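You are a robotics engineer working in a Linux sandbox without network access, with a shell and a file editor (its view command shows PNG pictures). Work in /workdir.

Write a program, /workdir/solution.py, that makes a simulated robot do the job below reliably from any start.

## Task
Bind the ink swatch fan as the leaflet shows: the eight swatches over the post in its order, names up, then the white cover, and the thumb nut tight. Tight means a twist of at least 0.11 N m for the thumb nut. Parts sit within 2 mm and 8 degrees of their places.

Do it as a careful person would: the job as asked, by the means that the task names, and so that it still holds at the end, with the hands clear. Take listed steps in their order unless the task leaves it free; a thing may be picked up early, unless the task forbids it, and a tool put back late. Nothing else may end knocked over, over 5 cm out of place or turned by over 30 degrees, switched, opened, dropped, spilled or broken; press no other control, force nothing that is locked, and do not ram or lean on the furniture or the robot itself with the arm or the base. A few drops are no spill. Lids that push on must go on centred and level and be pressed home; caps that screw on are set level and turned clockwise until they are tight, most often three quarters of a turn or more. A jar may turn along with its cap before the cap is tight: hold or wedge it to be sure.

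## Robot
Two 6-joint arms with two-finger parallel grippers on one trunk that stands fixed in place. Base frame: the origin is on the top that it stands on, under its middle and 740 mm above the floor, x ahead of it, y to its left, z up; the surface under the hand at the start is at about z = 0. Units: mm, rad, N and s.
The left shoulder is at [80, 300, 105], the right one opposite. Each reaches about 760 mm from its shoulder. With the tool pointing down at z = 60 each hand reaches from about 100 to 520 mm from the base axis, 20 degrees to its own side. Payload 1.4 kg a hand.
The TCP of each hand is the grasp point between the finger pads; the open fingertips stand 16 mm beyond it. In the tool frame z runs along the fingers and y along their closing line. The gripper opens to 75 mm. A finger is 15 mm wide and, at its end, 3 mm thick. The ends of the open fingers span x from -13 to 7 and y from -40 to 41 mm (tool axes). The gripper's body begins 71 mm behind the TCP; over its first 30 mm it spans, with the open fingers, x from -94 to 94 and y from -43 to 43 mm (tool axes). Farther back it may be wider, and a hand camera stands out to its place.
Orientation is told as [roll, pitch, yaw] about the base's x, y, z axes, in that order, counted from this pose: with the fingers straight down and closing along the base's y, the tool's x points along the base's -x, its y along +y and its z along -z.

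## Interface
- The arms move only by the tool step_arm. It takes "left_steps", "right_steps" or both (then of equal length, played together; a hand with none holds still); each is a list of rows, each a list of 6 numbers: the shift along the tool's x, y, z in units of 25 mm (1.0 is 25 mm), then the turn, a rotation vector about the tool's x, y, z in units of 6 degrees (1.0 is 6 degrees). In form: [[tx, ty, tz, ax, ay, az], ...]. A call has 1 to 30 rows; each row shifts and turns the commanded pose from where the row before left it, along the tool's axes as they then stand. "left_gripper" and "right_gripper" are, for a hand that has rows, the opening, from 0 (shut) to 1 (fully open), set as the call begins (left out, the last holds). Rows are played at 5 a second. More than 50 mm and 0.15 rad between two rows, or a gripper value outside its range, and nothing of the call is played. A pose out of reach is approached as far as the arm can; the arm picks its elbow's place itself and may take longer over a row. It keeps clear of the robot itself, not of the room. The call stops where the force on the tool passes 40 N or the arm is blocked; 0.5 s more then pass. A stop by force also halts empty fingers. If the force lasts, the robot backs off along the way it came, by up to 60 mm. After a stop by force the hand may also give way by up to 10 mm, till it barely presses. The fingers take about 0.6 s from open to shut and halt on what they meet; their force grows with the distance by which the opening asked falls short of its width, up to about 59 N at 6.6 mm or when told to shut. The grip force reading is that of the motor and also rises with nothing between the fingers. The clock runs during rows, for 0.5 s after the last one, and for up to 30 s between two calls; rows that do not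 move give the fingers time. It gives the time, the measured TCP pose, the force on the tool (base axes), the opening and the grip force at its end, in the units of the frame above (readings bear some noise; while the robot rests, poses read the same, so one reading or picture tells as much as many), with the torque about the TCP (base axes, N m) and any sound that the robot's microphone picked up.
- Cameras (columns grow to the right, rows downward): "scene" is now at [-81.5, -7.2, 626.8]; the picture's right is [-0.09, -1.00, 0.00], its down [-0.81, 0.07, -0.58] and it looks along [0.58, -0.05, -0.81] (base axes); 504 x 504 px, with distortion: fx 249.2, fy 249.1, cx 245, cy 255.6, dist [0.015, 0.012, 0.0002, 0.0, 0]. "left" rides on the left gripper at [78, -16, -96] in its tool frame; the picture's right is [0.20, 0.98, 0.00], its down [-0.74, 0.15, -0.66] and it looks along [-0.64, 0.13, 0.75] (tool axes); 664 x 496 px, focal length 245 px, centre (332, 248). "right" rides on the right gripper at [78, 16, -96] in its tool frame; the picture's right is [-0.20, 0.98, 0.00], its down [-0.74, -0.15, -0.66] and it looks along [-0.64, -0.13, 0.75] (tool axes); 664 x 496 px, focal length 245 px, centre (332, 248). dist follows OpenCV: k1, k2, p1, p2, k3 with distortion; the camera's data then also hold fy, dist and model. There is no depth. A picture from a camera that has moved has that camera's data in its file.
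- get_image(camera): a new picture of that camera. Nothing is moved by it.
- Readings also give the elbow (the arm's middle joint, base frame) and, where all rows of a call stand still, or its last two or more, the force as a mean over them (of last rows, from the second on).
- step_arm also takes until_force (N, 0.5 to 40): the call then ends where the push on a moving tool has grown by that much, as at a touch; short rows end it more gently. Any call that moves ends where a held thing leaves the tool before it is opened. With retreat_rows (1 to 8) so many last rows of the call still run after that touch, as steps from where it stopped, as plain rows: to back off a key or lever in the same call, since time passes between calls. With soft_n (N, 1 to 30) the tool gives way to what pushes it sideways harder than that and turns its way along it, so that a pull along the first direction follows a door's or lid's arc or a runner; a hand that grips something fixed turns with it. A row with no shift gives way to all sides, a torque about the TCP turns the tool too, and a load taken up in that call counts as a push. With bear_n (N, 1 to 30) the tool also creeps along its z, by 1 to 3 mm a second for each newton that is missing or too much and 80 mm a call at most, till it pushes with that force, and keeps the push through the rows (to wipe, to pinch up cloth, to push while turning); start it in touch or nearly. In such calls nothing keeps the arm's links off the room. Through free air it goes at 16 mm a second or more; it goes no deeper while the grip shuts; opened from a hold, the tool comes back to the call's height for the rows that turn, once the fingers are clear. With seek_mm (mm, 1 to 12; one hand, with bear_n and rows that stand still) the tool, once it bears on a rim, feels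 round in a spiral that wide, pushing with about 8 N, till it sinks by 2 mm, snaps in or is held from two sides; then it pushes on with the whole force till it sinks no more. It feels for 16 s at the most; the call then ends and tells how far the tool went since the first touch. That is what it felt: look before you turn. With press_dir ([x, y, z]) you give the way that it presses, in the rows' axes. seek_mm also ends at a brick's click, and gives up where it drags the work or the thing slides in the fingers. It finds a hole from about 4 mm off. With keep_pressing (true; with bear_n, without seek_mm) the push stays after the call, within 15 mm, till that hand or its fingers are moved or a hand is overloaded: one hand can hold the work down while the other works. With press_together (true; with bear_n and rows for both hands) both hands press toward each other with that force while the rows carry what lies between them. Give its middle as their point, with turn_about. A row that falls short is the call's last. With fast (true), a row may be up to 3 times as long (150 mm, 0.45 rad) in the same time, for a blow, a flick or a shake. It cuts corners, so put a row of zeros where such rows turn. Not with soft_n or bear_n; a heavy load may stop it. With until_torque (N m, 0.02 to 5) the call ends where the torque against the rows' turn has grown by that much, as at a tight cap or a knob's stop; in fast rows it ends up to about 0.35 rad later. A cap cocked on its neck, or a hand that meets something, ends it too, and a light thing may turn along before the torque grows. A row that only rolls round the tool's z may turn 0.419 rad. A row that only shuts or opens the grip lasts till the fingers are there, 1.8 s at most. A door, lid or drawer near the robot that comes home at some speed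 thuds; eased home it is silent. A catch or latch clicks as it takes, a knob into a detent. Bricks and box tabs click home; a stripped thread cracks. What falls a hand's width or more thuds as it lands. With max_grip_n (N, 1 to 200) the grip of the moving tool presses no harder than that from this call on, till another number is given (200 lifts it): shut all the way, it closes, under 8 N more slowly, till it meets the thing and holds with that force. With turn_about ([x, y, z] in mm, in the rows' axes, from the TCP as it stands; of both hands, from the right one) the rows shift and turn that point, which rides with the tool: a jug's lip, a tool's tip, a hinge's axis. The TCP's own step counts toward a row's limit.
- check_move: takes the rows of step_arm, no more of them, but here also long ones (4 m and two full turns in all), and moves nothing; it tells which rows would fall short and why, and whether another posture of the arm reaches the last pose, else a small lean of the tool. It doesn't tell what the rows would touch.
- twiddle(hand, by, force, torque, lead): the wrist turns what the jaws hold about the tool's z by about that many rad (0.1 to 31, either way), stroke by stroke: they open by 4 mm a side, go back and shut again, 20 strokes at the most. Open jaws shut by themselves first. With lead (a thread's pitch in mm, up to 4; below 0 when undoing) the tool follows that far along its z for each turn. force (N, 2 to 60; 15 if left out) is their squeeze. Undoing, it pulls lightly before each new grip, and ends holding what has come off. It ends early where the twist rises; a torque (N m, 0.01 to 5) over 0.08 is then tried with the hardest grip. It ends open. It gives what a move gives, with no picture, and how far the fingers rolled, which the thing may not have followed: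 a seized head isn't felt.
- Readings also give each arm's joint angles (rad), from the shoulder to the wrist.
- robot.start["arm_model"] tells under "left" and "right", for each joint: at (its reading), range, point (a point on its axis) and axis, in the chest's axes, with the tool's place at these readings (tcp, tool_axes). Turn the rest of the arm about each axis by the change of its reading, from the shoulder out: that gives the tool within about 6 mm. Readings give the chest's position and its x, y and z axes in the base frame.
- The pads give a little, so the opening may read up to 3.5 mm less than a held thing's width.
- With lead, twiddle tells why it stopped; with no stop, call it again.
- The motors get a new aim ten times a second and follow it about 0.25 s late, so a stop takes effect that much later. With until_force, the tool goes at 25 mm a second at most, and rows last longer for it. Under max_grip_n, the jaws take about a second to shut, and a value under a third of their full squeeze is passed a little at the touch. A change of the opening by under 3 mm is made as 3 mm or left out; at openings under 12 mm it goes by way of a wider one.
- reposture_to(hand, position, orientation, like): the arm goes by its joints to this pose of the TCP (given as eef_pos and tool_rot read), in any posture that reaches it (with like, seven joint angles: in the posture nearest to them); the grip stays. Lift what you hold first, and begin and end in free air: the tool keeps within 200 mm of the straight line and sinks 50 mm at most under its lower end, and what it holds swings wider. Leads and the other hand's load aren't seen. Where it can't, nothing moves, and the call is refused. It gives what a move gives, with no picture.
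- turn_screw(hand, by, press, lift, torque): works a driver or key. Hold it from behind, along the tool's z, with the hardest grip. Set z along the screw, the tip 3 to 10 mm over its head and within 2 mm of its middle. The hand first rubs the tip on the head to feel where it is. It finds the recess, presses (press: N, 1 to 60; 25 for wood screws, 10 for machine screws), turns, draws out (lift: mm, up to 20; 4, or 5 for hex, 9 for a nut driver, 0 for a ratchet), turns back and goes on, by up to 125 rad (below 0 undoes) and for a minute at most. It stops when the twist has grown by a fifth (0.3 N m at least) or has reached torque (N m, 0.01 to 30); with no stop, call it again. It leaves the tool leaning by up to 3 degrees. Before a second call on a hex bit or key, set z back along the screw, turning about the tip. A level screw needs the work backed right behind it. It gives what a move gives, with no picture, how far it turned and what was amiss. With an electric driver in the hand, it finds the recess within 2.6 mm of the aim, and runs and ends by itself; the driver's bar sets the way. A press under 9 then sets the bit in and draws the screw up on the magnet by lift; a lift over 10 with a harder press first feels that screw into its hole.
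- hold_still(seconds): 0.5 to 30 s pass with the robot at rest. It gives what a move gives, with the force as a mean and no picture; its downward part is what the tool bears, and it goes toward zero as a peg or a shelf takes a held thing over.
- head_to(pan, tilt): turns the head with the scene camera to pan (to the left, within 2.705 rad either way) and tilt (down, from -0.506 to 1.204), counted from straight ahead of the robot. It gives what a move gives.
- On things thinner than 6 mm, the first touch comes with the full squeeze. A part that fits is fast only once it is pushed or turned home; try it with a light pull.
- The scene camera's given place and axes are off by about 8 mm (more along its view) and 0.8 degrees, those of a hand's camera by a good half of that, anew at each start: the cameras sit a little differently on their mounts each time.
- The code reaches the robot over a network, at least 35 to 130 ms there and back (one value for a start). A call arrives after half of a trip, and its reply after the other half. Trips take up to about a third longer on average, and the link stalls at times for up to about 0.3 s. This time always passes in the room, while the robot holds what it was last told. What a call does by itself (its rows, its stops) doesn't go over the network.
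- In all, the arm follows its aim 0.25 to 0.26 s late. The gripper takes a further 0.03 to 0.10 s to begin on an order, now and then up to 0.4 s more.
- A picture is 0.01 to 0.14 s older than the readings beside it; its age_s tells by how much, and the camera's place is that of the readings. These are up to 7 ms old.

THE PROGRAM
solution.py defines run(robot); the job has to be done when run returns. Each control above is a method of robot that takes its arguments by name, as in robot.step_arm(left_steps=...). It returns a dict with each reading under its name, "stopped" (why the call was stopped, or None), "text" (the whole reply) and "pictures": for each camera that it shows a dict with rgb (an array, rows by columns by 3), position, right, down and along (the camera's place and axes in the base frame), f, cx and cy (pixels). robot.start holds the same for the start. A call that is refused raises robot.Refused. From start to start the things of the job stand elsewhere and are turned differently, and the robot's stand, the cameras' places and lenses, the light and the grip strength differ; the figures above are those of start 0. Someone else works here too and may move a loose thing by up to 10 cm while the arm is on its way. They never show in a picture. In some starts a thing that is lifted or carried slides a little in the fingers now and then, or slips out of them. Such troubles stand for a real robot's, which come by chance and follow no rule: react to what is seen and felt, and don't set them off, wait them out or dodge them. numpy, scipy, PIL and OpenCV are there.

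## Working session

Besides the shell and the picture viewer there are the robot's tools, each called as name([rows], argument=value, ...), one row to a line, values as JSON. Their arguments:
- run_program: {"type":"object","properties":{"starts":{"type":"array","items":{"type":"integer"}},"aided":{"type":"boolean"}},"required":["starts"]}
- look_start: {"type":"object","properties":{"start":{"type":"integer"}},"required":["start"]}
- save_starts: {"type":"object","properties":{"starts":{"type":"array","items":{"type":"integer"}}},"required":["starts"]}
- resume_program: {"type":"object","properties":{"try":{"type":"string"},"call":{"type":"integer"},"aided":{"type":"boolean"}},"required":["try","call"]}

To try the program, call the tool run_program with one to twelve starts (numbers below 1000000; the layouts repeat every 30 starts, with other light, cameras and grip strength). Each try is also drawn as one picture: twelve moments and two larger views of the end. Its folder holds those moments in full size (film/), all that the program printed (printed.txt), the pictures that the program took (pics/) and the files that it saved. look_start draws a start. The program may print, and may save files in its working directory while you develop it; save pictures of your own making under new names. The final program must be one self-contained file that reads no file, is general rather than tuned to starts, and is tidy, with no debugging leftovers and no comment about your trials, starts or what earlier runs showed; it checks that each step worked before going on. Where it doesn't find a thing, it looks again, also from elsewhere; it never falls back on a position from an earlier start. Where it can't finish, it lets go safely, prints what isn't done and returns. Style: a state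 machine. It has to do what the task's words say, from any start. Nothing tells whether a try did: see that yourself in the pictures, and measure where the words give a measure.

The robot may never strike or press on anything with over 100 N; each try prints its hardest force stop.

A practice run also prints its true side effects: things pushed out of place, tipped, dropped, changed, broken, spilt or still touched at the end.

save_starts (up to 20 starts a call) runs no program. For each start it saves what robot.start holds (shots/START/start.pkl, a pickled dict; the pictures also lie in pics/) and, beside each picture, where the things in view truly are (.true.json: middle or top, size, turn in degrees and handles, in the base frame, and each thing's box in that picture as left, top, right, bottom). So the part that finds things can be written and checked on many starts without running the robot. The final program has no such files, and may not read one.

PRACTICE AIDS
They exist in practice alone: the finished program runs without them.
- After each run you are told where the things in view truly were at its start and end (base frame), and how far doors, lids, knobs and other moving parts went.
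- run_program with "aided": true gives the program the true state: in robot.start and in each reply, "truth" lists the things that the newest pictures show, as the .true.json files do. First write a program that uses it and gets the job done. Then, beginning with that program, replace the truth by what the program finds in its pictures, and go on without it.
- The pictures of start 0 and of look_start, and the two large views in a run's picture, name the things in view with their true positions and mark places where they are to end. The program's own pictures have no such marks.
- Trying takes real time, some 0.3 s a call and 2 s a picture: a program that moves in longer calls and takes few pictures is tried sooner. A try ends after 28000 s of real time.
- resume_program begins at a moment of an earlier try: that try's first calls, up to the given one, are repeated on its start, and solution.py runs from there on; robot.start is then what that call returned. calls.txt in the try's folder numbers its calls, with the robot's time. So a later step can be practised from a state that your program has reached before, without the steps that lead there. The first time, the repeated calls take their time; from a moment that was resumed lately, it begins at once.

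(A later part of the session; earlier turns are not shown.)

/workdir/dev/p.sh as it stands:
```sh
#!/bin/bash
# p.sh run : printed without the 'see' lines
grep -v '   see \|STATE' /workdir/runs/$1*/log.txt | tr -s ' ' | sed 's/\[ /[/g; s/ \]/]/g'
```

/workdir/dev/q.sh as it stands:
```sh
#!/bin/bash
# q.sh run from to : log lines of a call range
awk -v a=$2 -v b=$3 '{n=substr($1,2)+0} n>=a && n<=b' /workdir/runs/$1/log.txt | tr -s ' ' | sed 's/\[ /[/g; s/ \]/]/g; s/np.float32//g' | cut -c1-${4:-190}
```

run_program(starts=[0,7,9,15,10,11,12,13,14,16,17,19])

```text
start 0: the program ran to its end; ended at 634 s after 341 calls; force stops 0; side effects: none; picture: runs/019_start0/film.png
truly, at the start (base frame, mm): red swatch middle [252.0, 35.0, 20.0], turned 0.0 degrees; orange swatch middle [388.0, 35.0, 20.0], turned -180.0 degrees; yellow swatch middle [388.0, -285.0, 20.0], turned 0.0 degrees; green swatch middle [252.0, 175.0, 20.0], turned 0.0 degrees; blue swatch middle [252.0, -215.0, 20.0], turned -180.0 degrees; purple swatch middle [388.0, 175.0, 20.0], turned -180.0 degrees; brown swatch middle [388.0, -215.0, 20.0], turned 0.0 degrees; grey swatch middle [252.0, 105.0, 20.0], turned -180.0 degrees; fan front cover middle [388.0, 105.0, 21.0], turned 0.0 degrees; thumb nut middle [389.0, -337.0, 17.0], turned 173.0 degrees; fan back cover middle [320.0, -90.0, 32.0], turned -90.0 degrees; beige project board middle [320.0, -90.0, 23.0], turned -90.0 degrees; green t-shirt middle [521.0, 598.0, 34.0], its own corners (two of the hem, then the upper outer ends) [[489.0, 587.0, 13.0], [515.0, 580.0, 5.0], [579.0, 512.0, 5.0], [494.0, 698.0, 6.0]], the middle of its top edge [565.0, 615.0, 6.0], 21% lying open; shirt basket middle [520.0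, 600.0, 43.0], turned -90.0 degrees; leaflet middle [578.0, -1.0, 133.0], turned -91.0 degrees; folded red t-shirt middle [95.0, 605.0, 31.0], turned -89.0 degrees
truly, at the end (base frame, mm): red swatch middle [320.0, -90.0, 21.0], turned -91.0 degrees; orange swatch middle [321.0, -91.0, 23.0], turned -90.0 degrees; yellow swatch middle [321.0, -90.0, 25.0], turned -90.0 degrees; green swatch middle [320.0, -90.0, 27.0], turned -90.0 degrees; blue swatch middle [321.0, -91.0, 29.0], turned -90.0 degrees; purple swatch middle [320.0, -90.0, 30.0], turned -90.0 degrees; brown swatch middle [320.0, -91.0, 32.0], turned -90.0 degrees; grey swatch middle [320.0, -91.0, 34.0], turned -90.0 degrees; fan front cover middle [320.0, -93.0, 44.0], turned -90.0 degrees; thumb nut middle [389.0, -337.0, 17.0], turned 173.0 degrees; folded red t-shirt middle [95.0, 605.0, 31.0], turned -89.0 degrees; folded red t-shirt middle [105.0, 609.0, 10.0], turned -91.0 degrees; green t-shirt middle [521.0, 598.0, 34.0], its own corners (two of the hem, then the upper outer ends) [[489.0, 587.0, 13.0], [515.0, 580.0, 5.0], [579.0, 512.0, 5.0], [494.0, 698.0, 6.0]], the middle of its top edge [565.0, 615.0, 6.0], 21% lying open; shirt basket middle [520.0, 600.0, 43.0], turned -90.0 degrees; fan back cover middle [320.0, -90.0, 32.0], turned -90.0 degrees; beige project board middle [320.0, -90.0, 23.0], turned -90.0 degrees
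pick: stopped in row 4 (left hand): the held thing left the tool; the commanded pose is now the measured one
Not done: these parts are not on the post: cover, nut
real 1173 cpu 28

start 7: the program ran to its end; ended at 746 s after 408 calls; force stops 0; side effects: none; picture: runs/019_start7/film.png
truly, at the start (base frame, mm): red swatch middle [302.0, 185.0, 20.0], turned 0.0 degrees; orange swatch middle [438.0, 185.0, 20.0], turned -180.0 degrees; yellow swatch middle [438.0, -135.0, 20.0], turned 0.0 degrees; green swatch middle [302.0, 325.0, 20.0], turned 0.0 degrees; blue swatch middle [302.0, -65.0, 20.0], turned -180.0 degrees; purple swatch middle [438.0, 325.0, 20.0], turned -180.0 degrees; brown swatch middle [438.0, -65.0, 20.0], turned 0.0 degrees; grey swatch middle [302.0, 255.0, 20.0], turned -180.0 degrees; fan front cover middle [438.0, 255.0, 21.0], turned 0.0 degrees; thumb nut middle [288.0, -222.0, 17.0], turned -128.0 degrees; fan back cover middle [370.0, 60.0, 32.0], turned -90.0 degrees; beige project board middle [370.0, 60.0, 23.0], turned -90.0 degrees; leaflet middle [630.0, 60.0, 133.0], turned -90.0 degrees
truly, at the end (base frame, mm): orange swatch middle [370.0, 60.0, 23.0], turned -90.0 degrees; blue swatch middle [370.0, 60.0, 29.0], turned -90.0 degrees; brown swatch middle [370.0, 60.0, 33.0], turned -90.0 degrees; grey swatch middle [370.0, 60.0, 35.0], turned -90.0 degrees; fan front cover middle [370.0, 60.0, 37.0], turned -91.0 degrees; thumb nut middle [370.0, 105.0, 45.0], turned -130.0 degrees; folded red t-shirt middle [145.0, 755.0, 31.0], turned -89.0 degrees; folded red t-shirt middle [155.0, 759.0, 10.0], turned -91.0 degrees; fan back cover middle [370.0, 60.0, 32.0], turned -90.0 degrees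; beige project board middle [370.0, 60.0, 23.0], turned -90.0 degrees
The fan is bound and its nut is tight.
real 1883 cpu 25

start 9: the program ran to its end; ended at 383 s after 207 calls; force stops 0; side effects: none; picture: runs/019_start9/film.png
truly, at the start (base frame, mm): red swatch middle [252.0, 85.0, 20.0], turned 0.0 degrees; orange swatch middle [388.0, 85.0, 20.0], turned -180.0 degrees; yellow swatch middle [388.0, -235.0, 20.0], turned 0.0 degrees; green swatch middle [252.0, 225.0, 20.0], turned 0.0 degrees; blue swatch middle [252.0, -165.0, 20.0], turned -180.0 degrees; purple swatch middle [388.0, 225.0, 20.0], turned -180.0 degrees; brown swatch middle [388.0, -165.0, 20.0], turned 0.0 degrees; grey swatch middle [252.0, 155.0, 20.0], turned -180.0 degrees; fan front cover middle [388.0, 155.0, 21.0], turned 0.0 degrees; thumb nut middle [255.0, -83.0, 17.0], turned 175.0 degrees; fan back cover middle [320.0, -40.0, 32.0], turned -90.0 degrees; beige project board middle [320.0, -40.0, 23.0], turned -90.0 degrees; leaflet middle [585.0, -38.0, 133.0], turned -91.0 degrees; green t-shirt middle [521.0, 648.0, 34.0], its own corners (two of the hem, then the upper outer ends) [[489.0, 637.0, 13.0], [515.0, 630.0, 5.0], [579.0, 562.0, 5.0], [494.0, 748.0, 6.0]], the middle of its top edge [565.0, 665.0, 6.0], 21% lying open; shirt basket middle [520.0, 650.0, 43.0], turned -90.0 degrees
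truly, at the end (base frame, mm): red swatch middle [320.0, -40.0, 21.0], turned -90.0 degrees; orange swatch middle [319.0, -40.0, 23.0], turned -90.0 degrees; yellow swatch middle [319.0, -40.0, 25.0], turned -90.0 degrees; green swatch middle [320.0, -41.0, 27.0], turned -90.0 degrees; blue swatch middle [274.0, -9.0, 11.0], turned -91.0 degrees; purple swatch middle [388.0, 225.0, 20.0], turned 180.0 degrees; brown swatch middle [388.0, -165.0, 20.0], turned 0.0 degrees; grey swatch middle [252.0, 155.0, 20.0], turned 180.0 degrees; fan front cover middle [388.0, 155.0, 21.0], turned 0.0 degrees; thumb nut middle [270.0, -93.0, 17.0], turned 130.0 degrees; folded red t-shirt middle [95.0, 655.0, 31.0], turned -89.0 degrees; folded red t-shirt middle [105.0, 659.0, 10.0], turned -91.0 degrees; green t-shirt middle [521.0, 648.0, 34.0], its own corners (two of the hem, then the upper outer ends) [[489.0, 637.0, 13.0], [515.0, 630.0, 5.0], [579.0, 562.0, 5.0], [494.0, 748.0, 6.0]], the middle of its top edge [565.0, 665.0, 6.0], 21% lying open; shirt basket middle [520.0, 650.0, 43.0], turned -90.0 degrees; fan back cover middle [320.0, -40.0, 32.0], turned -90.0 degrees; beige project board middle [320.0, -40.0, 23.0], turned -90.0 degrees
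thread: stopped in row 10 (left hand): the held thing left the tool; the commanded pose is now the measured one
Not done: these parts are not on the post: blue, purple, brown, grey, cover, nut
real 560 cpu 19

start 15: the program ran to its end; ended at 844 s after 449 calls; force stops 0; side effects: none; picture: runs/019_start15/film.png
truly, at the start (base frame, mm): red swatch middle [252.0, 185.0, 20.0], turned 0.0 degrees; orange swatch middle [388.0, 185.0, 20.0], turned 180.0 degrees; yellow swatch middle [388.0, -135.0, 20.0], turned 0.0 degrees; green swatch middle [252.0, 325.0, 20.0], turned 0.0 degrees; blue swatch middle [252.0, -65.0, 20.0], turned 180.0 degrees; purple swatch middle [388.0, 325.0, 20.0], turned 180.0 degrees; brown swatch middle [388.0, -65.0, 20.0], turned 0.0 degrees; grey swatch middle [252.0, 255.0, 20.0], turned 180.0 degrees; fan front cover middle [388.0, 255.0, 21.0], turned 0.0 degrees; thumb nut middle [468.0, -182.0, 11.0], turned -52.0 degrees; fan back cover middle [320.0, 60.0, 32.0], turned -90.0 degrees; beige project board middle [320.0, 60.0, 23.0], turned -90.0 degrees; leaflet middle [580.0, 60.0, 133.0], turned -90.0 degrees
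truly, at the end (base frame, mm): orange swatch middle [320.0, 60.0, 23.0], turned -90.0 degrees; fan front cover middle [320.0, 60.0, 37.0], turned -91.0 degrees; thumb nut middle [320.0, 105.0, 45.0], turned 111.0 degrees; folded red t-shirt middle [95.0, 755.0, 31.0], turned -89.0 degrees; folded red t-shirt middle [105.0, 759.0, 10.0], turned -91.0 degrees; fan back cover middle [320.0, 60.0, 32.0], turned -90.0 degrees; beige project board middle [320.0, 60.0, 23.0], turned -90.0 degrees; green t-shirt middle [521.0, 748.0, 34.0], its own corners (two of the hem, then the upper outer ends) [[489.0, 737.0, 13.0], [515.0, 730.0, 5.0], [579.0, 662.0, 5.0], [494.0, 848.0, 6.0]], the middle of its top edge [565.0, 765.0, 6.0], 21% lying open; shirt basket middle [520.0, 750.0, 43.0], turned -90.0 degrees
turn_nut: stopped in row 6 (left hand): the held thing left the tool; the commanded pose is now the measured one
turn_nut: stopped in row 6 (left hand): the held thing left the tool; the commanded pose is now the measured one
The fan is bound and its nut is tight.
real 2165 cpu 29

start 10: the program ran to its end; ended at 781 s after 422 calls; force stops 0; side effects: none; picture: runs/019_start10/film.png
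truly, at the start (base frame, mm): red swatch middle [202.0, 85.0, 20.0], turned 0.0 degrees; orange swatch middle [338.0, 85.0, 20.0], turned -180.0 degrees; yellow swatch middle [338.0, -235.0, 20.0], turned 0.0 degrees; green swatch middle [202.0, 225.0, 20.0], turned 0.0 degrees; blue swatch middle [202.0, -165.0, 20.0], turned -180.0 degrees; purple swatch middle [338.0, 225.0, 20.0], turned -180.0 degrees; brown swatch middle [338.0, -165.0, 20.0], turned 0.0 degrees; grey swatch middle [202.0, 155.0, 20.0], turned -180.0 degrees; fan front cover middle [338.0, 155.0, 21.0], turned 0.0 degrees; thumb nut middle [287.0, -308.0, 17.0], turned -53.0 degrees; leaflet middle [536.0, -27.0, 133.0], turned -91.0 degrees; fan back cover middle [270.0, -40.0, 32.0], turned -90.0 degrees; beige project board middle [270.0, -40.0, 23.0], turned -90.0 degrees; green t-shirt middle [471.0, 648.0, 34.0], its own corners (two of the hem, then the upper outer ends) [[439.0, 637.0, 13.0], [465.0, 630.0, 5.0], [529.0, 562.0, 5.0], [444.0, 748.0, 6.0]], the middle of its top edge [515.0, 665.0, 6.0], 21% lying open; shirt basket middle [470.0, 650.0, 43.0], turned -90.0 degrees
truly, at the end (base frame, mm): red swatch middle [270.0, -40.0, 21.0], turned -91.0 degrees; orange swatch middle [270.0, -40.0, 23.0], turned -91.0 degrees; yellow swatch middle [270.0, -40.0, 25.0], turned -91.0 degrees; green swatch middle [269.0, -40.0, 27.0], turned -91.0 degrees; blue swatch middle [270.0, -40.0, 29.0], turned -91.0 degrees; purple swatch middle [270.0, -40.0, 31.0], turned -91.0 degrees; brown swatch middle [270.0, -40.0, 33.0], turned -91.0 degrees; grey swatch middle [269.0, -40.0, 35.0], turned -91.0 degrees; fan front cover middle [270.0, -40.0, 37.0], turned -90.0 degrees;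 thumb nut middle [270.0, 5.0, 45.0], turned -50.0 degrees; folded red t-shirt middle [45.0, 655.0, 31.0], turned -89.0 degrees; folded red t-shirt middle [55.0, 659.0, 10.0], turned -91.0 degrees; green t-shirt middle [471.0, 648.0, 34.0], its own corners (two of the hem, then the upper outer ends) [[439.0, 637.0, 13.0], [465.0, 630.0, 5.0], [529.0, 562.0, 5.0], [444.0, 748.0, 6.0]], the middle of its top edge [515.0, 665.0, 6.0], 21% lying open; shirt basket middle [470.0, 650.0, 43.0], turned -90.0 degrees; fan back cover middle [270.0, -40.0, 32.0], turned -90.0 degrees; beige project board middle [270.0, -40.0, 23.0], turned -90.0 degrees
The fan is bound and its nut is tight.
real 1954 cpu 27

start 11: the program ran to its end; ended at 780 s after 421 calls; force stops 0; side effects: none; picture: runs/019_start11/film.png
truly, at the start (base frame, mm): red swatch middle [202.0, 35.0, 20.0], turned 0.0 degrees; orange swatch middle [338.0, 35.0, 20.0], turned -180.0 degrees; yellow swatch middle [338.0, -285.0, 20.0], turned 0.0 degrees; green swatch middle [202.0, 175.0, 20.0], turned 0.0 degrees; blue swatch middle [202.0, -215.0, 20.0], turned -180.0 degrees; purple swatch middle [338.0, 175.0, 20.0], turned -180.0 degrees; brown swatch middle [338.0, -215.0, 20.0], turned 0.0 degrees; grey swatch middle [202.0, 105.0, 20.0], turned -180.0 degrees; fan front cover middle [338.0, 105.0, 21.0], turned 0.0 degrees; thumb nut middle [378.0, -371.0, 17.0], turned -152.0 degrees; leaflet middle [528.0, -78.0, 133.0], turned -90.0 degrees; fan back cover middle [270.0, -90.0, 32.0], turned -90.0 degrees; beige project board middle [270.0, -90.0, 23.0], turned -90.0 degrees; green t-shirt middle [471.0, 598.0, 34.0], its own corners (two of the hem, then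 the upper outer ends) [[439.0, 587.0, 13.0], [465.0, 580.0, 5.0], [529.0, 512.0, 5.0], [444.0, 698.0, 6.0]], the middle of its top edge [515.0, 615.0, 6.0], 21% lying open; shirt basket middle [470.0, 600.0, 43.0], turned -90.0 degrees
truly, at the end (base frame, mm): red swatch middle [269.0, -90.0, 21.0], turned -91.0 degrees; orange swatch middle [270.0, -90.0, 23.0], turned -90.0 degrees; yellow swatch middle [270.0, -90.0, 25.0], turned -90.0 degrees; green swatch middle [270.0, -90.0, 27.0], turned -90.0 degrees; blue swatch middle [270.0, -90.0, 29.0], turned -90.0 degrees; purple swatch middle [270.0, -90.0, 31.0], turned -90.0 degrees; brown swatch middle [270.0, -90.0, 33.0], turned -90.0 degrees; grey swatch middle [270.0, -90.0, 35.0], turned -90.0 degrees; fan front cover middle [270.0, -90.0, 37.0], turned -90.0 degrees; thumb nut middle [270.0, -45.0, 45.0], turned 128.0 degrees; folded red t-shirt middle [45.0, 605.0, 31.0], turned -89.0 degrees; folded red t-shirt middle [55.0, 609.0, 10.0], turned -91.0 degrees; green t-shirt middle [471.0, 598.0, 34.0], its own corners (two of the hem, then the upper outer ends) [[439.0, 587.0, 13.0], [465.0, 580.0, 5.0], [529.0, 512.0, 5.0], [444.0, 698.0, 6.0]], the middle of its top edge [515.0, 615.0, 6.0], 21% lying open; shirt basket middle [470.0, 600.0, 43.0], turned -90.0 degrees; fan back cover middle [270.0, -90.0, 32.0], turned -90.0 degrees; beige project board middle [270.0, -90.0, 23.0], turned -90.0 degrees
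thread: stopped in row 4 (left hand): the held thing left the tool; the commanded pose is now the measured one
The fan is bound and its nut is tight.
real 2060 cpu 25

start 12: the program ran to its end; ended at 879 s after 467 calls; force stops 0; side effects: none; picture: runs/019_start12/film.png
truly, at the start (base frame, mm): red swatch middle [252.0, 85.0, 20.0], turned 0.0 degrees; orange swatch middle [388.0, 85.0, 20.0], turned -180.0 degrees; yellow swatch middle [388.0, -235.0, 20.0], turned 0.0 degrees; green swatch middle [252.0, 225.0, 20.0], turned 0.0 degrees; blue swatch middle [252.0, -165.0, 20.0], turned -180.0 degrees; purple swatch middle [388.0, 225.0, 20.0], turned -180.0 degrees; brown swatch middle [388.0, -165.0, 20.0], turned 0.0 degrees; grey swatch middle [252.0, 155.0, 20.0], turned -180.0 degrees; fan front cover middle [388.0, 155.0, 21.0], turned 0.0 degrees; thumb nut middle [380.0, -295.0, 17.0], turned 5.0 degrees; fan back cover middle [320.0, -40.0, 32.0], turned -90.0 degrees; beige project board middle [320.0, -40.0, 23.0], turned -90.0 degrees; leaflet middle [582.0, -24.0, 133.0], turned -89.0 degrees; green t-shirt middle [521.0, 648.0, 34.0], its own corners (two of the hem, then the upper outer ends) [[489.0, 637.0, 13.0], [515.0, 630.0, 5.0], [579.0, 562.0, 5.0], [494.0, 748.0, 6.0]], the middle of its top edge [565.0, 665.0, 6.0], 21% lying open; shirt basket middle [520.0, 650.0, 43.0], turned -90.0 degrees
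truly, at the end (base frame, mm): red swatch middle [319.0, -39.0, 21.0], turned -90.0 degrees; orange swatch middle [320.0, -39.0, 23.0], turned -90.0 degrees; yellow swatch middle [320.0, -39.0, 25.0], turned -90.0 degrees; green swatch middle [320.0, -39.0, 27.0], turned -90.0 degrees; purple swatch middle [320.0, -39.0, 31.0], turned -89.0 degrees; brown swatch middle [320.0, -39.0, 33.0], turned -90.0 degrees; grey swatch middle [320.0, -39.0, 35.0], turned -90.0 degrees; fan front cover middle [320.0, -39.0, 37.0], turned -89.0 degrees; thumb nut middle [320.0, 6.0, 45.0], turned 147.0 degrees; folded red t-shirt middle [95.0, 655.0, 31.0], turned -89.0 degrees; folded red t-shirt middle [105.0, 659.0, 10.0], turned -91.0 degrees; green t-shirt middle [521.0, 648.0, 34.0], its own corners (two of the hem, then the upper outer ends) [[489.0, 637.0, 13.0], [515.0, 630.0, 5.0], [579.0, 562.0, 5.0], [494.0, 748.0, 6.0]], the middle of its top edge [565.0, 665.0, 6.0], 21% lying open; shirt basket middle [520.0, 650.0, 43.0], turned -90.0 degrees; beige project board middle [320.0, -40.0, 23.0], turned -90.0 degrees
turn_nut: stopped in row 6 (left hand): the held thing left the tool; the commanded pose is now the measured one
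turn_nut: stopped in row 6 (left hand): the held thing left the tool; the commanded pose is now the measured one
turn_nut: stopped in row 6 (left hand): the held thing left the tool; the commanded pose is now the measured one
The fan is bound and its nut is tight.
real 2159 cpu 31

start 13: the program ran to its end; ended at 865 s after 462 calls; force stops 0; side effects: none; picture: runs/019_start13/film.png
truly, at the start (base frame, mm): red swatch middle [252.0, 85.0, 20.0], turned 0.0 degrees; orange swatch middle [388.0, 85.0, 20.0], turned -180.0 degrees; yellow swatch middle [388.0, -235.0, 20.0], turned 0.0 degrees; green swatch middle [252.0, 225.0, 20.0], turned 0.0 degrees; blue swatch middle [252.0, -165.0, 20.0], turned -180.0 degrees; purple swatch middle [388.0, 225.0, 20.0], turned -180.0 degrees; brown swatch middle [388.0, -165.0, 20.0], turned 0.0 degrees; grey swatch middle [252.0, 155.0, 20.0], turned -180.0 degrees; fan front cover middle [388.0, 155.0, 21.0], turned 0.0 degrees; thumb nut middle [410.0, -298.0, 17.0], turned -100.0 degrees; leaflet middle [578.0, -77.0, 133.0], turned -91.0 degrees; fan back cover middle [320.0, -40.0, 32.0], turned -90.0 degrees; beige project board middle [320.0, -40.0, 23.0], turned -90.0 degrees; green t-shirt middle [521.0, 648.0, 34.0], its own corners (two of the hem, then the upper outer ends) [[489.0, 637.0, 13.0], [515.0, 630.0, 5.0], [579.0, 562.0, 5.0], [494.0, 748.0, 6.0]], the middle of its top edge [565.0, 665.0, 6.0], 21% lying open; shirt basket middle [520.0, 650.0, 43.0], turned -90.0 degrees
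truly, at the end (base frame, mm): orange swatch middle [319.0, -39.0, 23.0], turned -91.0 degrees; yellow swatch middle [320.0, -39.0, 25.0], turned -90.0 degrees; blue swatch middle [319.0, -39.0, 29.0], turned -90.0 degrees; purple swatch middle [319.0, -39.0, 31.0], turned -91.0 degrees; brown swatch middle [320.0, -39.0, 33.0], turned -91.0 degrees; grey swatch middle [320.0, -39.0, 35.0], turned -91.0 degrees; fan front cover middle [320.0, -39.0, 37.0], turned -90.0 degrees; thumb nut middle [320.0, 5.0, 45.0], turned 39.0 degrees; folded red t-shirt middle [95.0, 655.0, 31.0], turned -89.0 degrees; folded red t-shirt middle [105.0, 659.0, 10.0], turned -91.0 degrees; green t-shirt middle [521.0, 648.0, 34.0], its own corners (two of the hem, then the upper outer ends) [[489.0, 637.0, 13.0], [515.0, 630.0, 5.0], [579.0, 562.0, 5.0], [494.0, 748.0, 6.0]], the middle of its top edge [565.0, 665.0, 6.0], 21% lying open; shirt basket middle [520.0, 650.0, 43.0], turned -90.0 degrees; fan back cover middle [320.0, -40.0, 32.0], turned -90.0 degrees; beige project board middle [320.0, -40.0, 23.0], turned -90.0 degrees
thread: stopped in row 4 (left hand): the held thing left the tool; the commanded pose is now the measured one
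The fan is bound and its nut is tight.
real 2133 cpu 27

start 14: the program ran to its end; ended at 799 s after 427 calls; force stops 0; side effects: none; picture: runs/019_start14/film.png
truly, at the start (base frame, mm): red swatch middle [252.0, 185.0, 20.0], turned 0.0 degrees; orange swatch middle [388.0, 185.0, 20.0], turned -180.0 degrees; yellow swatch middle [388.0, -135.0, 20.0], turned 0.0 degrees; green swatch middle [252.0, 325.0, 20.0], turned 0.0 degrees; blue swatch middle [252.0, -65.0, 20.0], turned -180.0 degrees; purple swatch middle [388.0, 325.0, 20.0], turned -180.0 degrees; brown swatch middle [388.0, -65.0, 20.0], turned 0.0 degrees; grey swatch middle [252.0, 255.0, 20.0], turned -180.0 degrees; fan front cover middle [388.0, 255.0, 21.0], turned 0.0 degrees; thumb nut middle [352.0, -199.0, 17.0], turned 142.0 degrees; fan back cover middle [320.0, 60.0, 32.0], turned -90.0 degrees; beige project board middle [320.0, 60.0, 23.0], turned -90.0 degrees; leaflet middle [573.0, 69.0, 133.0], turned -90.0 degrees
truly, at the end (base frame, mm): fan front cover middle [319.0, 61.0, 37.0], turned -90.0 degrees; thumb nut middle [320.0, 105.0, 45.0], turned -44.0 degrees; folded red t-shirt middle [95.0, 755.0, 31.0], turned -89.0 degrees; folded red t-shirt middle [105.0, 759.0, 10.0], turned -91.0 degrees; fan back cover middle [320.0, 60.0, 32.0], turned -90.0 degrees; beige project board middle [320.0, 60.0, 23.0], turned -90.0 degrees
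The fan is bound and its nut is tight.
real 2028 cpu 27

start 16: the program ran to its end; ended at 760 s after 404 calls; force stops 0; side effects: none; picture: runs/019_start16/film.png
truly, at the start (base frame, mm): red swatch middle [302.0, 235.0, 20.0], turned 0.0 degrees; orange swatch middle [438.0, 235.0, 20.0], turned -180.0 degrees; yellow swatch middle [438.0, -85.0, 20.0], turned 0.0 degrees; green swatch middle [302.0, 375.0, 20.0], turned 0.0 degrees; blue swatch middle [302.0, -15.0, 20.0], turned -180.0 degrees; purple swatch middle [438.0, 375.0, 20.0], turned -180.0 degrees; brown swatch middle [438.0, -15.0, 20.0], turned 0.0 degrees; grey swatch middle [302.0, 305.0, 20.0], turned -180.0 degrees; fan front cover middle [438.0, 305.0, 21.0], turned 0.0 degrees; thumb nut middle [349.0, -176.0, 17.0], turned -17.0 degrees; fan back cover middle [370.0, 110.0, 32.0], turned -90.0 degrees; beige project board middle [370.0, 110.0, 23.0], turned -90.0 degrees; leaflet middle [633.0, 79.0, 133.0], turned -92.0 degrees
truly, at the end (base frame, mm): blue swatch middle [370.0, 110.0, 29.0], turned -90.0 degrees; grey swatch middle [370.0, 110.0, 35.0], turned -90.0 degrees; fan front cover middle [370.0, 110.0, 37.0], turned -90.0 degrees; thumb nut middle [370.0, 155.0, 45.0], turned 124.0 degrees; fan back cover middle [370.0, 110.0, 32.0], turned -90.0 degrees; beige project board middle [370.0, 110.0, 23.0], turned -90.0 degrees; folded red t-shirt middle [145.0, 805.0, 31.0], turned -89.0 degrees; folded red t-shirt middle [155.0, 809.0, 10.0], turned -91.0 degrees
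pick: stopped in row 18 (right hand): the arm was blocked (forearm on something outside); the commanded pose is now the measured one
pick: stopped in row 19 (right hand): the arm was blocked (forearm on something outside); the commanded pose is now the measured one
The fan is bound and its nut is tight.
real 2018 cpu 24

start 17: the program ran to its end; ended at 977 s after 514 calls; force stops 0; side effects: none; picture: runs/019_start17/film.png
truly, at the start (base frame, mm): red swatch middle [252.0, 35.0, 20.0], turned 0.0 degrees; orange swatch middle [388.0, 35.0, 20.0], turned -180.0 degrees; yellow swatch middle [388.0, -285.0, 20.0], turned 0.0 degrees; green swatch middle [252.0, 175.0, 20.0], turned 0.0 degrees; blue swatch middle [252.0, -215.0, 20.0], turned -180.0 degrees; purple swatch middle [388.0, 175.0, 20.0], turned -180.0 degrees; brown swatch middle [388.0, -215.0, 20.0], turned 0.0 degrees; grey swatch middle [252.0, 105.0, 20.0], turned -180.0 degrees; fan front cover middle [388.0, 105.0, 21.0], turned 0.0 degrees; thumb nut middle [374.0, -369.0, 17.0], turned 136.0 degrees; fan back cover middle [320.0, -90.0, 32.0], turned -90.0 degrees; beige project board middle [320.0, -90.0, 23.0], turned -90.0 degrees; leaflet middle [583.0, -116.0, 133.0], turned -91.0 degrees; green t-shirt middle [521.0, 598.0, 34.0], its own corners (two of the hem, then the upper outer ends) [[489.0, 587.0, 13.0], [515.0, 580.0, 5.0], [579.0, 512.0, 5.0], [494.0, 698.0, 6.0]], the middle of its top edge [565.0, 615.0, 6.0], 21% lying open; shirt basket middle [520.0, 600.0, 43.0], turned -90.0 degrees; folded red t-shirt middle [95.0, 605.0, 31.0], turned -89.0 degrees
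truly, at the end (base frame, mm): red swatch middle [320.0, -91.0, 21.0], turned -91.0 degrees; orange swatch middle [320.0, -91.0, 23.0], turned -91.0 degrees; yellow swatch middle [320.0, -91.0, 25.0], turned -91.0 degrees; green swatch middle [320.0, -90.0, 27.0], turned -90.0 degrees; blue swatch middle [320.0, -91.0, 29.0], turned -90.0 degrees; purple swatch middle [320.0, -90.0, 31.0], turned -90.0 degrees; brown swatch middle [321.0, -90.0, 33.0], turned -90.0 degrees; grey swatch middle [321.0, -90.0, 35.0], turned -90.0 degrees; fan front cover middle [320.0, -90.0, 37.0], turned -90.0 degrees; thumb nut middle [320.0, -45.0, 45.0], turned -73.0 degrees; folded red t-shirt middle [95.0, 605.0, 31.0], turned -89.0 degrees; folded red t-shirt middle [105.0, 609.0, 10.0], turned -91.0 degrees; green t-shirt middle [521.0, 598.0, 34.0], its own corners (two of the hem, then the upper outer ends) [[489.0, 587.0, 13.0], [515.0, 580.0, 5.0], [579.0, 512.0, 5.0], [494.0, 698.0, 6.0]], the middle of its top edge [565.0, 615.0, 6.0], 21% lying open; shirt basket middle [520.0, 600.0, 43.0], turned -90.0 degrees; fan back cover middle [320.0, -90.0, 32.0], turned -90.0 degrees; beige project board middle [320.0, -90.0, 23.0], turned -90.0 degrees
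The fan is bound and its nut is tight.
real 2362 cpu 31

start 19: the program ran to its end; ended at 853 s after 435 calls; force stops 0; side effects: none; picture: runs/019_start19/film.png
truly, at the start (base frame, mm): red swatch middle [252.0, 185.0, 20.0], turned 0.0 degrees; orange swatch middle [388.0, 185.0, 20.0], turned -180.0 degrees; yellow swatch middle [388.0, -135.0, 20.0], turned 0.0 degrees; green swatch middle [252.0, 325.0, 20.0], turned 0.0 degrees; blue swatch middle [252.0, -65.0, 20.0], turned -180.0 degrees; purple swatch middle [388.0, 325.0, 20.0], turned -180.0 degrees; brown swatch middle [388.0, -65.0, 20.0], turned 0.0 degrees; grey swatch middle [252.0, 255.0, 20.0], turned -180.0 degrees; fan front cover middle [388.0, 255.0, 21.0], turned 0.0 degrees; thumb nut middle [417.0, -218.0, 17.0], turned -58.0 degrees; fan back cover middle [320.0, 60.0, 32.0], turned -90.0 degrees; beige project board middle [320.0, 60.0, 23.0], turned -90.0 degrees; leaflet middle [580.0, 47.0, 133.0], turned -88.0 degrees
truly, at the end (base frame, mm): red swatch middle [320.0, 61.0, 21.0], turned -90.0 degrees; purple swatch middle [320.0, 60.0, 31.0], turned -91.0 degrees; fan front cover middle [320.0, 61.0, 37.0], turned -90.0 degrees; thumb nut middle [320.0, 105.0, 45.0], turned 53.0 degrees; folded red t-shirt middle [95.0, 755.0, 31.0], turned -89.0 degrees; folded red t-shirt middle [105.0, 759.0, 10.0], turned -91.0 degrees; beige project board middle [320.0, 60.0, 23.0], turned -90.0 degrees; green t-shirt middle [521.0, 748.0, 34.0], its own corners (two of the hem, then the upper outer ends) [[489.0, 737.0, 13.0], [515.0, 730.0, 5.0], [579.0, 662.0, 5.0], [494.0, 848.0, 6.0]], the middle of its top edge [565.0, 765.0, 6.0], 21%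 lying open; shirt basket middle [520.0, 750.0, 43.0], turned -90.0 degrees
The fan is bound and its nut is tight.
real 2027 cpu 29
```

```bash
cd /workdir && dev/p.sh 019_start0 | awk '{n=substr($1,2)+0} n>=280' | cut -c1-200; echo ------; dev/q.sh 019_start0 325 341 220
```

```text
[281 517s] grip 1 37.4 22.4 [-1.2 0.3 -2.7 0.3 0.3 0.1]
[283 518s] in hand [-40.37 -0.25 18.15]
[289 532s] touch [-0.57 0.35 0.69] aim [0. 0. 0.] 3.0 [2.6, -1.3, 5.1] [-38.78 -0.28 19.35]
[293 540s] touch [0.28 -0.62 0.55] aim [-0.08 0.46 0.41] 0.4 [3.0, -2.2, 6.8] [-38.88 -0.37 19.51]
[296 545s] touch [-0.74 -0.33 0.46] aim [-0.1 0.59 0.49] 0.1 [1.1, -0.5, 5.6] [-38.93 -0.32 19.61]
[299 551s] touch [0.2 -0.51 0.49] aim [-0.1 0.57 0.47] 0.2 [0.6, -0.3, 4.8] [-38.98 -0.33 19.63]
[303 559s] touch [-0.45 -0.51 0.37] aim [-0.35 0.55 0.48] 0.2 [2.9, -2.5, 6.6] [-38.93 -0.29 19.62]
[307 566s] touch [-0.54 -0.19 0.56] aim [0.21 0.32 0.41] 0.1 [2.3, -2.4, 5.9] [-38.79 -0.38 19.47]
[310 572s] touch [-0.78 0.4 0.57] aim [-0.22 1.04 0.5] 0.2 [2.4, -2.2, 5.9] [-38.84 -0.33 19.5]
[314 580s] touch [-0.49 -0.74 0.52] aim [-0.35 0.22 0.54] 0.3 [2.5, -1.5, 6.0] [-38.79 -0.35 19.5]
[319 590s] touch [-0.49 0.3 0.55] aim [0.41 0.84 0.53] 0.2 [-0.3, 0.1, 6.0] [-38.87 -0.35 19.57]
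[324 600s] touch [0.38 0.93 0.47] aim [-0.68 0.9 0.54] 0.3 [2.2, -1.5, 5.6] [-38.92 -0.34 19.62]
[327 605s] touch [-0.86 -0.09 0.47] aim [0.18 0.02 0.5] 0.0 [1.9, -1.8, 5.4] [-38.88 -0.3 19.59]
[330 610s] touch [0.4 0.92 0.34] aim [0.11 1.27 0.48] 0.2 [2.2, -1.3, 6.3] [-38.98 -0.33 19.7]
[333 616s] touch [-1.8 0.13 0.47] aim [-0.73 0.11 0.39] 0.1 [2.9, -1.6, 5.6] [-38.9 -0.28 19.65]
[338 626s] touch [0.55 -0.1 0.5] aim [0.68 0.38 0.44] 0.1 [0.9, 0.3, 4.0] [-38.91 -0.34 19.66]
[341 634s] PRINT Not done: these parts are not on the post: cover, nut
------
[327 605s] see l [-0.5 0. -0.1 0.1 -0.1 0.] n1 [137 152] boa75/75 blo47/58 gre15/19 (array([83, 110, 24, 24]), np.float64(1.0)) 
[327 605s] touch [-0.86 -0.09 0.47] aim [0.18 0.02 0.5] 0.0 [1.9, -1.8, 5.4] [-38.88 -0.3 19.59]
[330 610s] see l [0.7 -0.1 0.3 -0. 0. -0.] n1 [133 146] boa72/72 blo47/58 gre14/16 (array([80, 110, 24, 24]), np.float64(1.0)) 
[330 610s] touch [0.4 0.92 0.34] aim [0.11 1.27 0.48] 0.2 [2.2, -1.3, 6.3] [-38.98 -0.33 19.7]
[333 616s] see l [-0.2 0.2 -0.2 0. 0. 0.1] n1 [131 151] boa76/76 blo41/56 gre14/19 (array([86, 110, 24, 24]), np.float64(1.0)) 
[333 616s] touch [-1.8 0.13 0.47] aim [-0.73 0.11 0.39] 0.1 [2.9, -1.6, 5.6] [-38.9 -0.28 19.65]
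[338 626s] see l [-0.2 0. -0.1 0. 0. -0.] n1 [137 153] boa76/76 blo46/58 gre15/19 (array([81, 110, 24, 24]), np.float64(1.0)) 
[338 626s] touch [0.55 -0.1 0.5] aim [0.68 0.38 0.44] 0.1 [0.9, 0.3, 4.0] [-38.91 -0.34 19.66]
[338 626s] STATE give_up cover
[340 630s] STATE finish cover
[341 634s] STATE report cover
[341 634s] PRINT Not done: these parts are not on the post: cover, nut
```

```bash
cd /workdir && dev/q.sh 019_start9 135 210 200 | grep -v ' find '
```

```text
[135 245s] see l [-0.1 0.6 1.5 0. -0.1 0.1] n1 [195 217] boa72/72 blo49/62 yel19/23 blu18/18 nut37/42 (array([91, 110, 21, 24]), np.float64(1.0)) 
[135 245s] touch [1.48 -1.29 -0.57] aim [0. 0. 0.] 2.8 [0.5, -0.3, 5.5] [-40.7 0.32 17.63]
[140 255s] see l [0.1 -0.1 -0.1 0. -0.1 -0.] n1 [181 208] boa72/72 blo45/61 yel9/14 blu23/23 nut32/38 (array([89, 110, 24, 24]), np.float64(1.0)) 
[140 255s] touch [0.99 -0.25 -6.58] aim [0.05 -0.23 -0.34] 0.2 [-0.3, 0.2, 2.0] [-40.8 0.35 17.8]
[140 255s] STATE lower green
[142 257s] see l [0.4 -0.1 -0.2 -0. 0. -0.] n1 [147 175] boa65/65 blo55/76 yel11/12 nut16/22 (array([99, 110, 24, 24]), np.float64(1.0)) 
[142 257s] lowered [1.03 -1.23] [0.9 -1.2 0.5 0. -0.3 -0.1] [1.1, -0.5, 1.9]
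[144 260s] STATE confirm green
[145 260s] see l [-1.1 -0.6 -0.4 0.1 -0.1 -0.1] n1 [332 387] boa74/74 blo72/91 yel80/110 blu53/54 bro41/42 nut12/16 
[145 260s] accept {'green': array([98, 110, 24, 24])} 1.0 True [0. -1.05 0.01] [-0. -0. -0.14]
[145 260s] bound [0. -1. 8. 0. 0. -0.1]
[145 260s] STATE locate blue
[145 260s] STATE plan blue
[145 260s] plan blue right 0 0 (array([237.17, -46.78, 12.]), 45)
[145 260s] STATE pick blue
[148 269s] see r [1.5 -2.1 2.4 0.2 -0.3 -0.1] n1 [404 424] boa61/62 blo36/37 gre84/93 blu110/110 bro59/60 nut54/62 {'blue': (True, 0.83), 'brown': (None, 0.66)}
[150 272s] see r [0.2 -0.4 0.2 -0. -0. -0.] n1 [350 365] boa50/50 blo19/19 gre80/85 blu109/110 bro39/39 nut53/62 {'blue': (True, 0.58), 'brown': (None, 0.79)}
[152 276s] grip 1 37.3 20.7 [-0.5 -0.2 -0.6 -0.1 0.1 -0.1]
[154 277s] see r [-0.4 1.4 -0.1 -0. -0.1 0.2] n1 [281 298] boa65/65 blo49/51 gre96/107 bro13/13 nut58/62 (array([102, 110, 24, 24]), np.float64(1.0)) 
[154 277s] in hand [-0.55 -0.09 10.59]
[154 277s] STATE lay_out blue
[156 281s] see r [-0.1 -0.6 -0.9 -0.2 -0.1 -0.1] n1 [318 331] boa52/53 blo63/63 gre35/36 bro89/89 nut55/62 gre24/28 (array([94, 110, 23, 24]), np.float64(1.0)) {'brown': (True, 0.76), 'grey': (None, 0
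[160 285s] refit blue [104 110 24 24] True [0.5 -0.7 0. 0. -0. 0.1]
[160 285s] see r [-0.2 0.4 -0.6 0. -0.2 0.1] n1 [414 439] boa74/78 blo63/64 gre68/76 bro105/110 nut59/62 gre45/49 {'brown': (True, 0.97), 'blue': (True, 1.03)}
[160 285s] laid True [0.5 -0.7 0. 0. 0. 0.1]
[160 285s] STATE locate blue
[160 285s] STATE plan blue
[160 285s] plan blue left 0 40.0 None
[160 285s] STATE pick blue
[164 298s] see l [1.1 0.6 -1.1 0.1 -0. 0.3] n1 [390 445] boa36/36 blo62/93 gre91/110 bro96/96 blu105/110 {'brown': (True, 0.59), 'blue': (True, 1.05)}
[166 300s] see l [0.3 -0.3 -0.1 0. 0.1 -0.2] n1 [347 401] boa19/19 blo63/93 gre96/110 bro67/70 blu102/109 {'blue': (True, 0.78)}
[168 302s] see l [0.1 0.3 -0.2 0.1 0.1 0.] n1 [366 418] boa20/20 blo66/93 gre94/110 bro83/85 blu103/110 {'brown': (True, 0.34), 'blue': (True, 1.04)}
[170 305s] see l [0.2 0. 0. -0. 0. -0.] n1 [368 418] boa20/20 blo70/93 gre94/110 bro81/85 blu103/110 {'brown': (True, 0.23), 'blue': (True, 1.02)}
[172 309s] grip 3 37.4 21.7 [-0.8 1.1 1.4 0.3 -0.1 0.2]
[174 311s] see l [-0.6 -0.9 -0.6 -0. 0. -0.] n1 [286 331] boa32/32 blo66/93 gre93/110 bro95/96 (array([105, 110, 24, 24]), np.float64(1.0)) {'brown': (True, 0.67)}
[174 311s] in hand [-40.44 0.46 22.94]
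[174 311s] STATE thread blue
[175 315s] STOPPED step_arm stopped in row 10 (left hand): the held thing left the tool; the commanded pose is now the measured one
[175 315s] PRINT thread: stopped in row 10 (left hand): the held thing left the tool; the commanded pose is now the measured one
[175 315s] STATE recover blue
[178 319s] STATE confirm blue
[179 319s] see l [-0.4 0.6 1.7 0.2 -0.3 -0.] n1 [292 333] boa76/76 blo61/93 gre103/110 bro52/54 
[179 319s] accept {'blue': array([94, 110, 22, 24])} 0.0 True [-0.3 0.09 -0.01] [0. 0. 0.02]
[182 329s] refit nut [52 62 26 26] True [14.9 -9.4 -0. -0. 0. 5.]
[182 329s] see r [0.2 0.3 1.1 -0. 0.2 -0.1] n2 [222 313] boa50/50 blo74/91 gre78/110 nut20/62 
[182 329s] accept {'blue': array([94, 110, 19, 24])} 0.010416666666666666 True [-0.47 -1.37 -0.] [0. 0. -0.09]
[184 335s] see r [-1.2 0. -0. -0.2 -0. 0.1] n1 [551 574] boa78/78 blo62/64 gre95/110 pur76/76 bro56/58 nut58/62 gre16/16 cov110/110 
[184 335s] accept {'blue': array([88, 110, 18, 24])} 0.0 True [-0.7 -0.79 -0.01] [0. 0. -0.12]
[184 335s] STATE search blue
[186 340s] STATE locate blue
[188 347s] refit blue [96 96 24 24] True [7.5 0.4 -9.2 0. 0. -0.9]
[188 347s] see l [-0.1 0.5 -1.9 -0.1 0. -0.] n1 [488 536] boa89/90 blo57/69 gre93/102 bro63/75 nut38/47 gre42/43 cov106/110 {'grey': (None, 1.61), 'blue': (True, 1.14)}
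[188 347s] STATE plan blue
[188 347s] STATE locate blue
[191 357s] refit blue [103 110 24 24] True [-0.2 0.1 0. 0. -0. -0.1]
[191 357s] see r [-0.4 -0.1 -0.4 -0.1 0.1 0.] n1 [561 600] boa92/97 blo59/61 gre92/110 pur51/53 bro70/70 nut52/62 gre51/52 cov94/95 {'brown': (True, 0.2), 'grey': (True, 0.2), 'blue': (True, 1.08)}
[191 357s] STATE plan blue
[191 357s] STATE locate blue
[193 360s] refit blue [105 110 24 24] True [0. 0. 0. 0. -0. 0.]
[193 360s] see r [-0.1 0.4 -0.1 -0. -0. -0.] n1 [566 608] boa95/99 blo61/61 gre94/110 pur47/58 bro70/70 nut53/62 gre52/52 cov94/96 {'brown': (True, 0.2), 'grey': (True, 0.2), 'blue': (True, 1.04)}
[193 360s] STATE plan blue
[193 360s] STATE locate blue
[195 363s] refit blue [105 110 24 24] True [-0. 0. 0. 0. -0. 0.]
[195 363s] see r [0.1 0.1 -0.1 -0. -0.1 0.] n1 [563 610] boa94/99 blo61/61 gre89/110 pur52/58 bro69/70 nut49/62 gre51/52 cov98/98 {'brown': (True, 0.2), 'grey': (True, 0.2), 'blue': (True, 1.09)}
[195 363s] STATE plan blue
[195 363s] STATE locate blue
[197 366s] refit blue [105 110 24 24] True [0. -0.1 0. 0. -0. 0.]
[197 366s] see r [-0.1 -0.2 0.1 0. -0. -0.] n1 [574 612] boa96/99 blo61/61 gre100/110 pur49/61 bro70/70 nut50/62 gre51/52 cov97/97 {'brown': (True, 0.2), 'grey': (True, 0.2), 'blue': (True, 1.04)}
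[197 366s] STATE plan blue
[197 366s] STATE locate blue
[199 369s] refit blue [104 110 24 24] True [0. 0. 0. 0. -0. -0.]
[199 369s] see r [0.2 -0.1 0.1 -0. -0.1 0.] n1 [559 608] boa90/98 blo60/61 gre92/110 pur51/59 bro70/70 nut49/62 gre52/52 cov95/96 {'brown': (True, 0.2), 'grey': (True, 0.2), 'blue': (True, 1.02)}
[199 369s] STATE plan blue
[199 369s] STATE locate blue
[201 372s] refit blue [105 110 24 24] True [-0. -0. 0. 0. -0. 0.]
[201 372s] see r [-0.1 0.2 -0. 0. 0. -0.] n1 [562 596] boa94/96 blo58/61 gre99/110 pur43/49 bro70/70 nut51/62 gre51/52 cov96/96 {'brown': (True, 0.2), 'grey': (True, 0.2), 'blue': (True, 1.06)}
[201 372s] STATE plan blue
[201 372s] STATE locate blue
[203 374s] refit blue [104 110 24 24] True [0. 0. 0. 0. -0. 0.]
[203 374s] see r [-0.2 -0. 0. -0.1 0. 0.] n1 [572 616] boa97/100 blo60/61 gre89/110 pur53/63 bro70/70 nut55/62 gre51/52 cov97/98 {'brown': (True, 0.2), 'grey': (True, 0.2), 'blue': (True, 1.02)}
[203 374s] STATE plan blue
[203 374s] STATE locate blue
[205 377s] refit blue [104 110 24 24] True [-0. 0. 0. 0. -0. -0.]
[205 377s] see r [-0. -0. 0. 0. -0. -0.] n1 [580 624] boa98/102 blo58/61 gre93/110 pur62/69 bro70/70 nut50/62 gre53/54 cov96/96 {'brown': (True, 0.2), 'grey': (True, 0.2), 'blue': (True, 1.04)}
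[205 377s] STATE plan blue
[205 377s] STATE give_up blue
[206 379s] STATE finish blue
[207 383s] STATE report blue
[207 383s] PRINT Not done: these parts are not on the post: blue, purple, brown, grey, cover, nut
```

```bash
cd /workdir && cat dev/tile.py; ls runs/019_start0/ runs/019_start0/pics | tail -30 | tr '\n' ' '; python3 dev/tile.py view/t.png 2 0.75 runs/019_start0/o/283.jpg runs/019_start0/o/293.jpg runs/019_start0/o/338.jpg runs/019_start9/o/203.jpg
```

```text
import sys,cv2,numpy as np
# usage: tile.py out cols scale files...
out,cols,sc=sys.argv[1],int(sys.argv[2]),float(sys.argv[3])
ims=[]
for f in sys.argv[4:]:
    crop=None
    if '@' in f: f,c=f.split('@'); crop=[int(x) for x in c.split(',')]
    im=cv2.imread(f)
    if crop: im=im[crop[1]:crop[3],crop[0]:crop[2]]
    im=cv2.resize(im,None,fx=sc,fy=sc,interpolation=cv2.INTER_CUBIC if sc>1 else cv2.INTER_AREA)
    cv2.putText(im,f.split('/')[-1][:-4],(3,14),0,0.5,(0,0,255),1); ims.append(im)
H=max(i.shape[0] for i in ims);W=max(i.shape[1] for i in ims)
ims=[cv2.copyMakeBorder(i,0,H-i.shape[0],0,W-i.shape[1],0) for i in ims]
while len(ims)%cols: ims.append(np.zeros_like(ims[0]))
cv2.imwrite(out,np.vstack([np.hstack(ims[i:i+cols]) for i in range(0,len(ims),cols)]))
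328_left.json 328_left.png 332_left.json 332_left.png 336_left.json 336_left.png 340_left.json 340_left.png 343_left.json 343_left.png 347_left.json 347_left.png 351_left.json 351_left.png 355_left.json 355_left.png 359_left.json 359_left.png 364_left.json 364_left.png 369_left.json 369_left.png 373_left.json 373_left.png 376_left.json 376_left.png 379_left.json 379_left.png 384_left.json 384_left.png 
```

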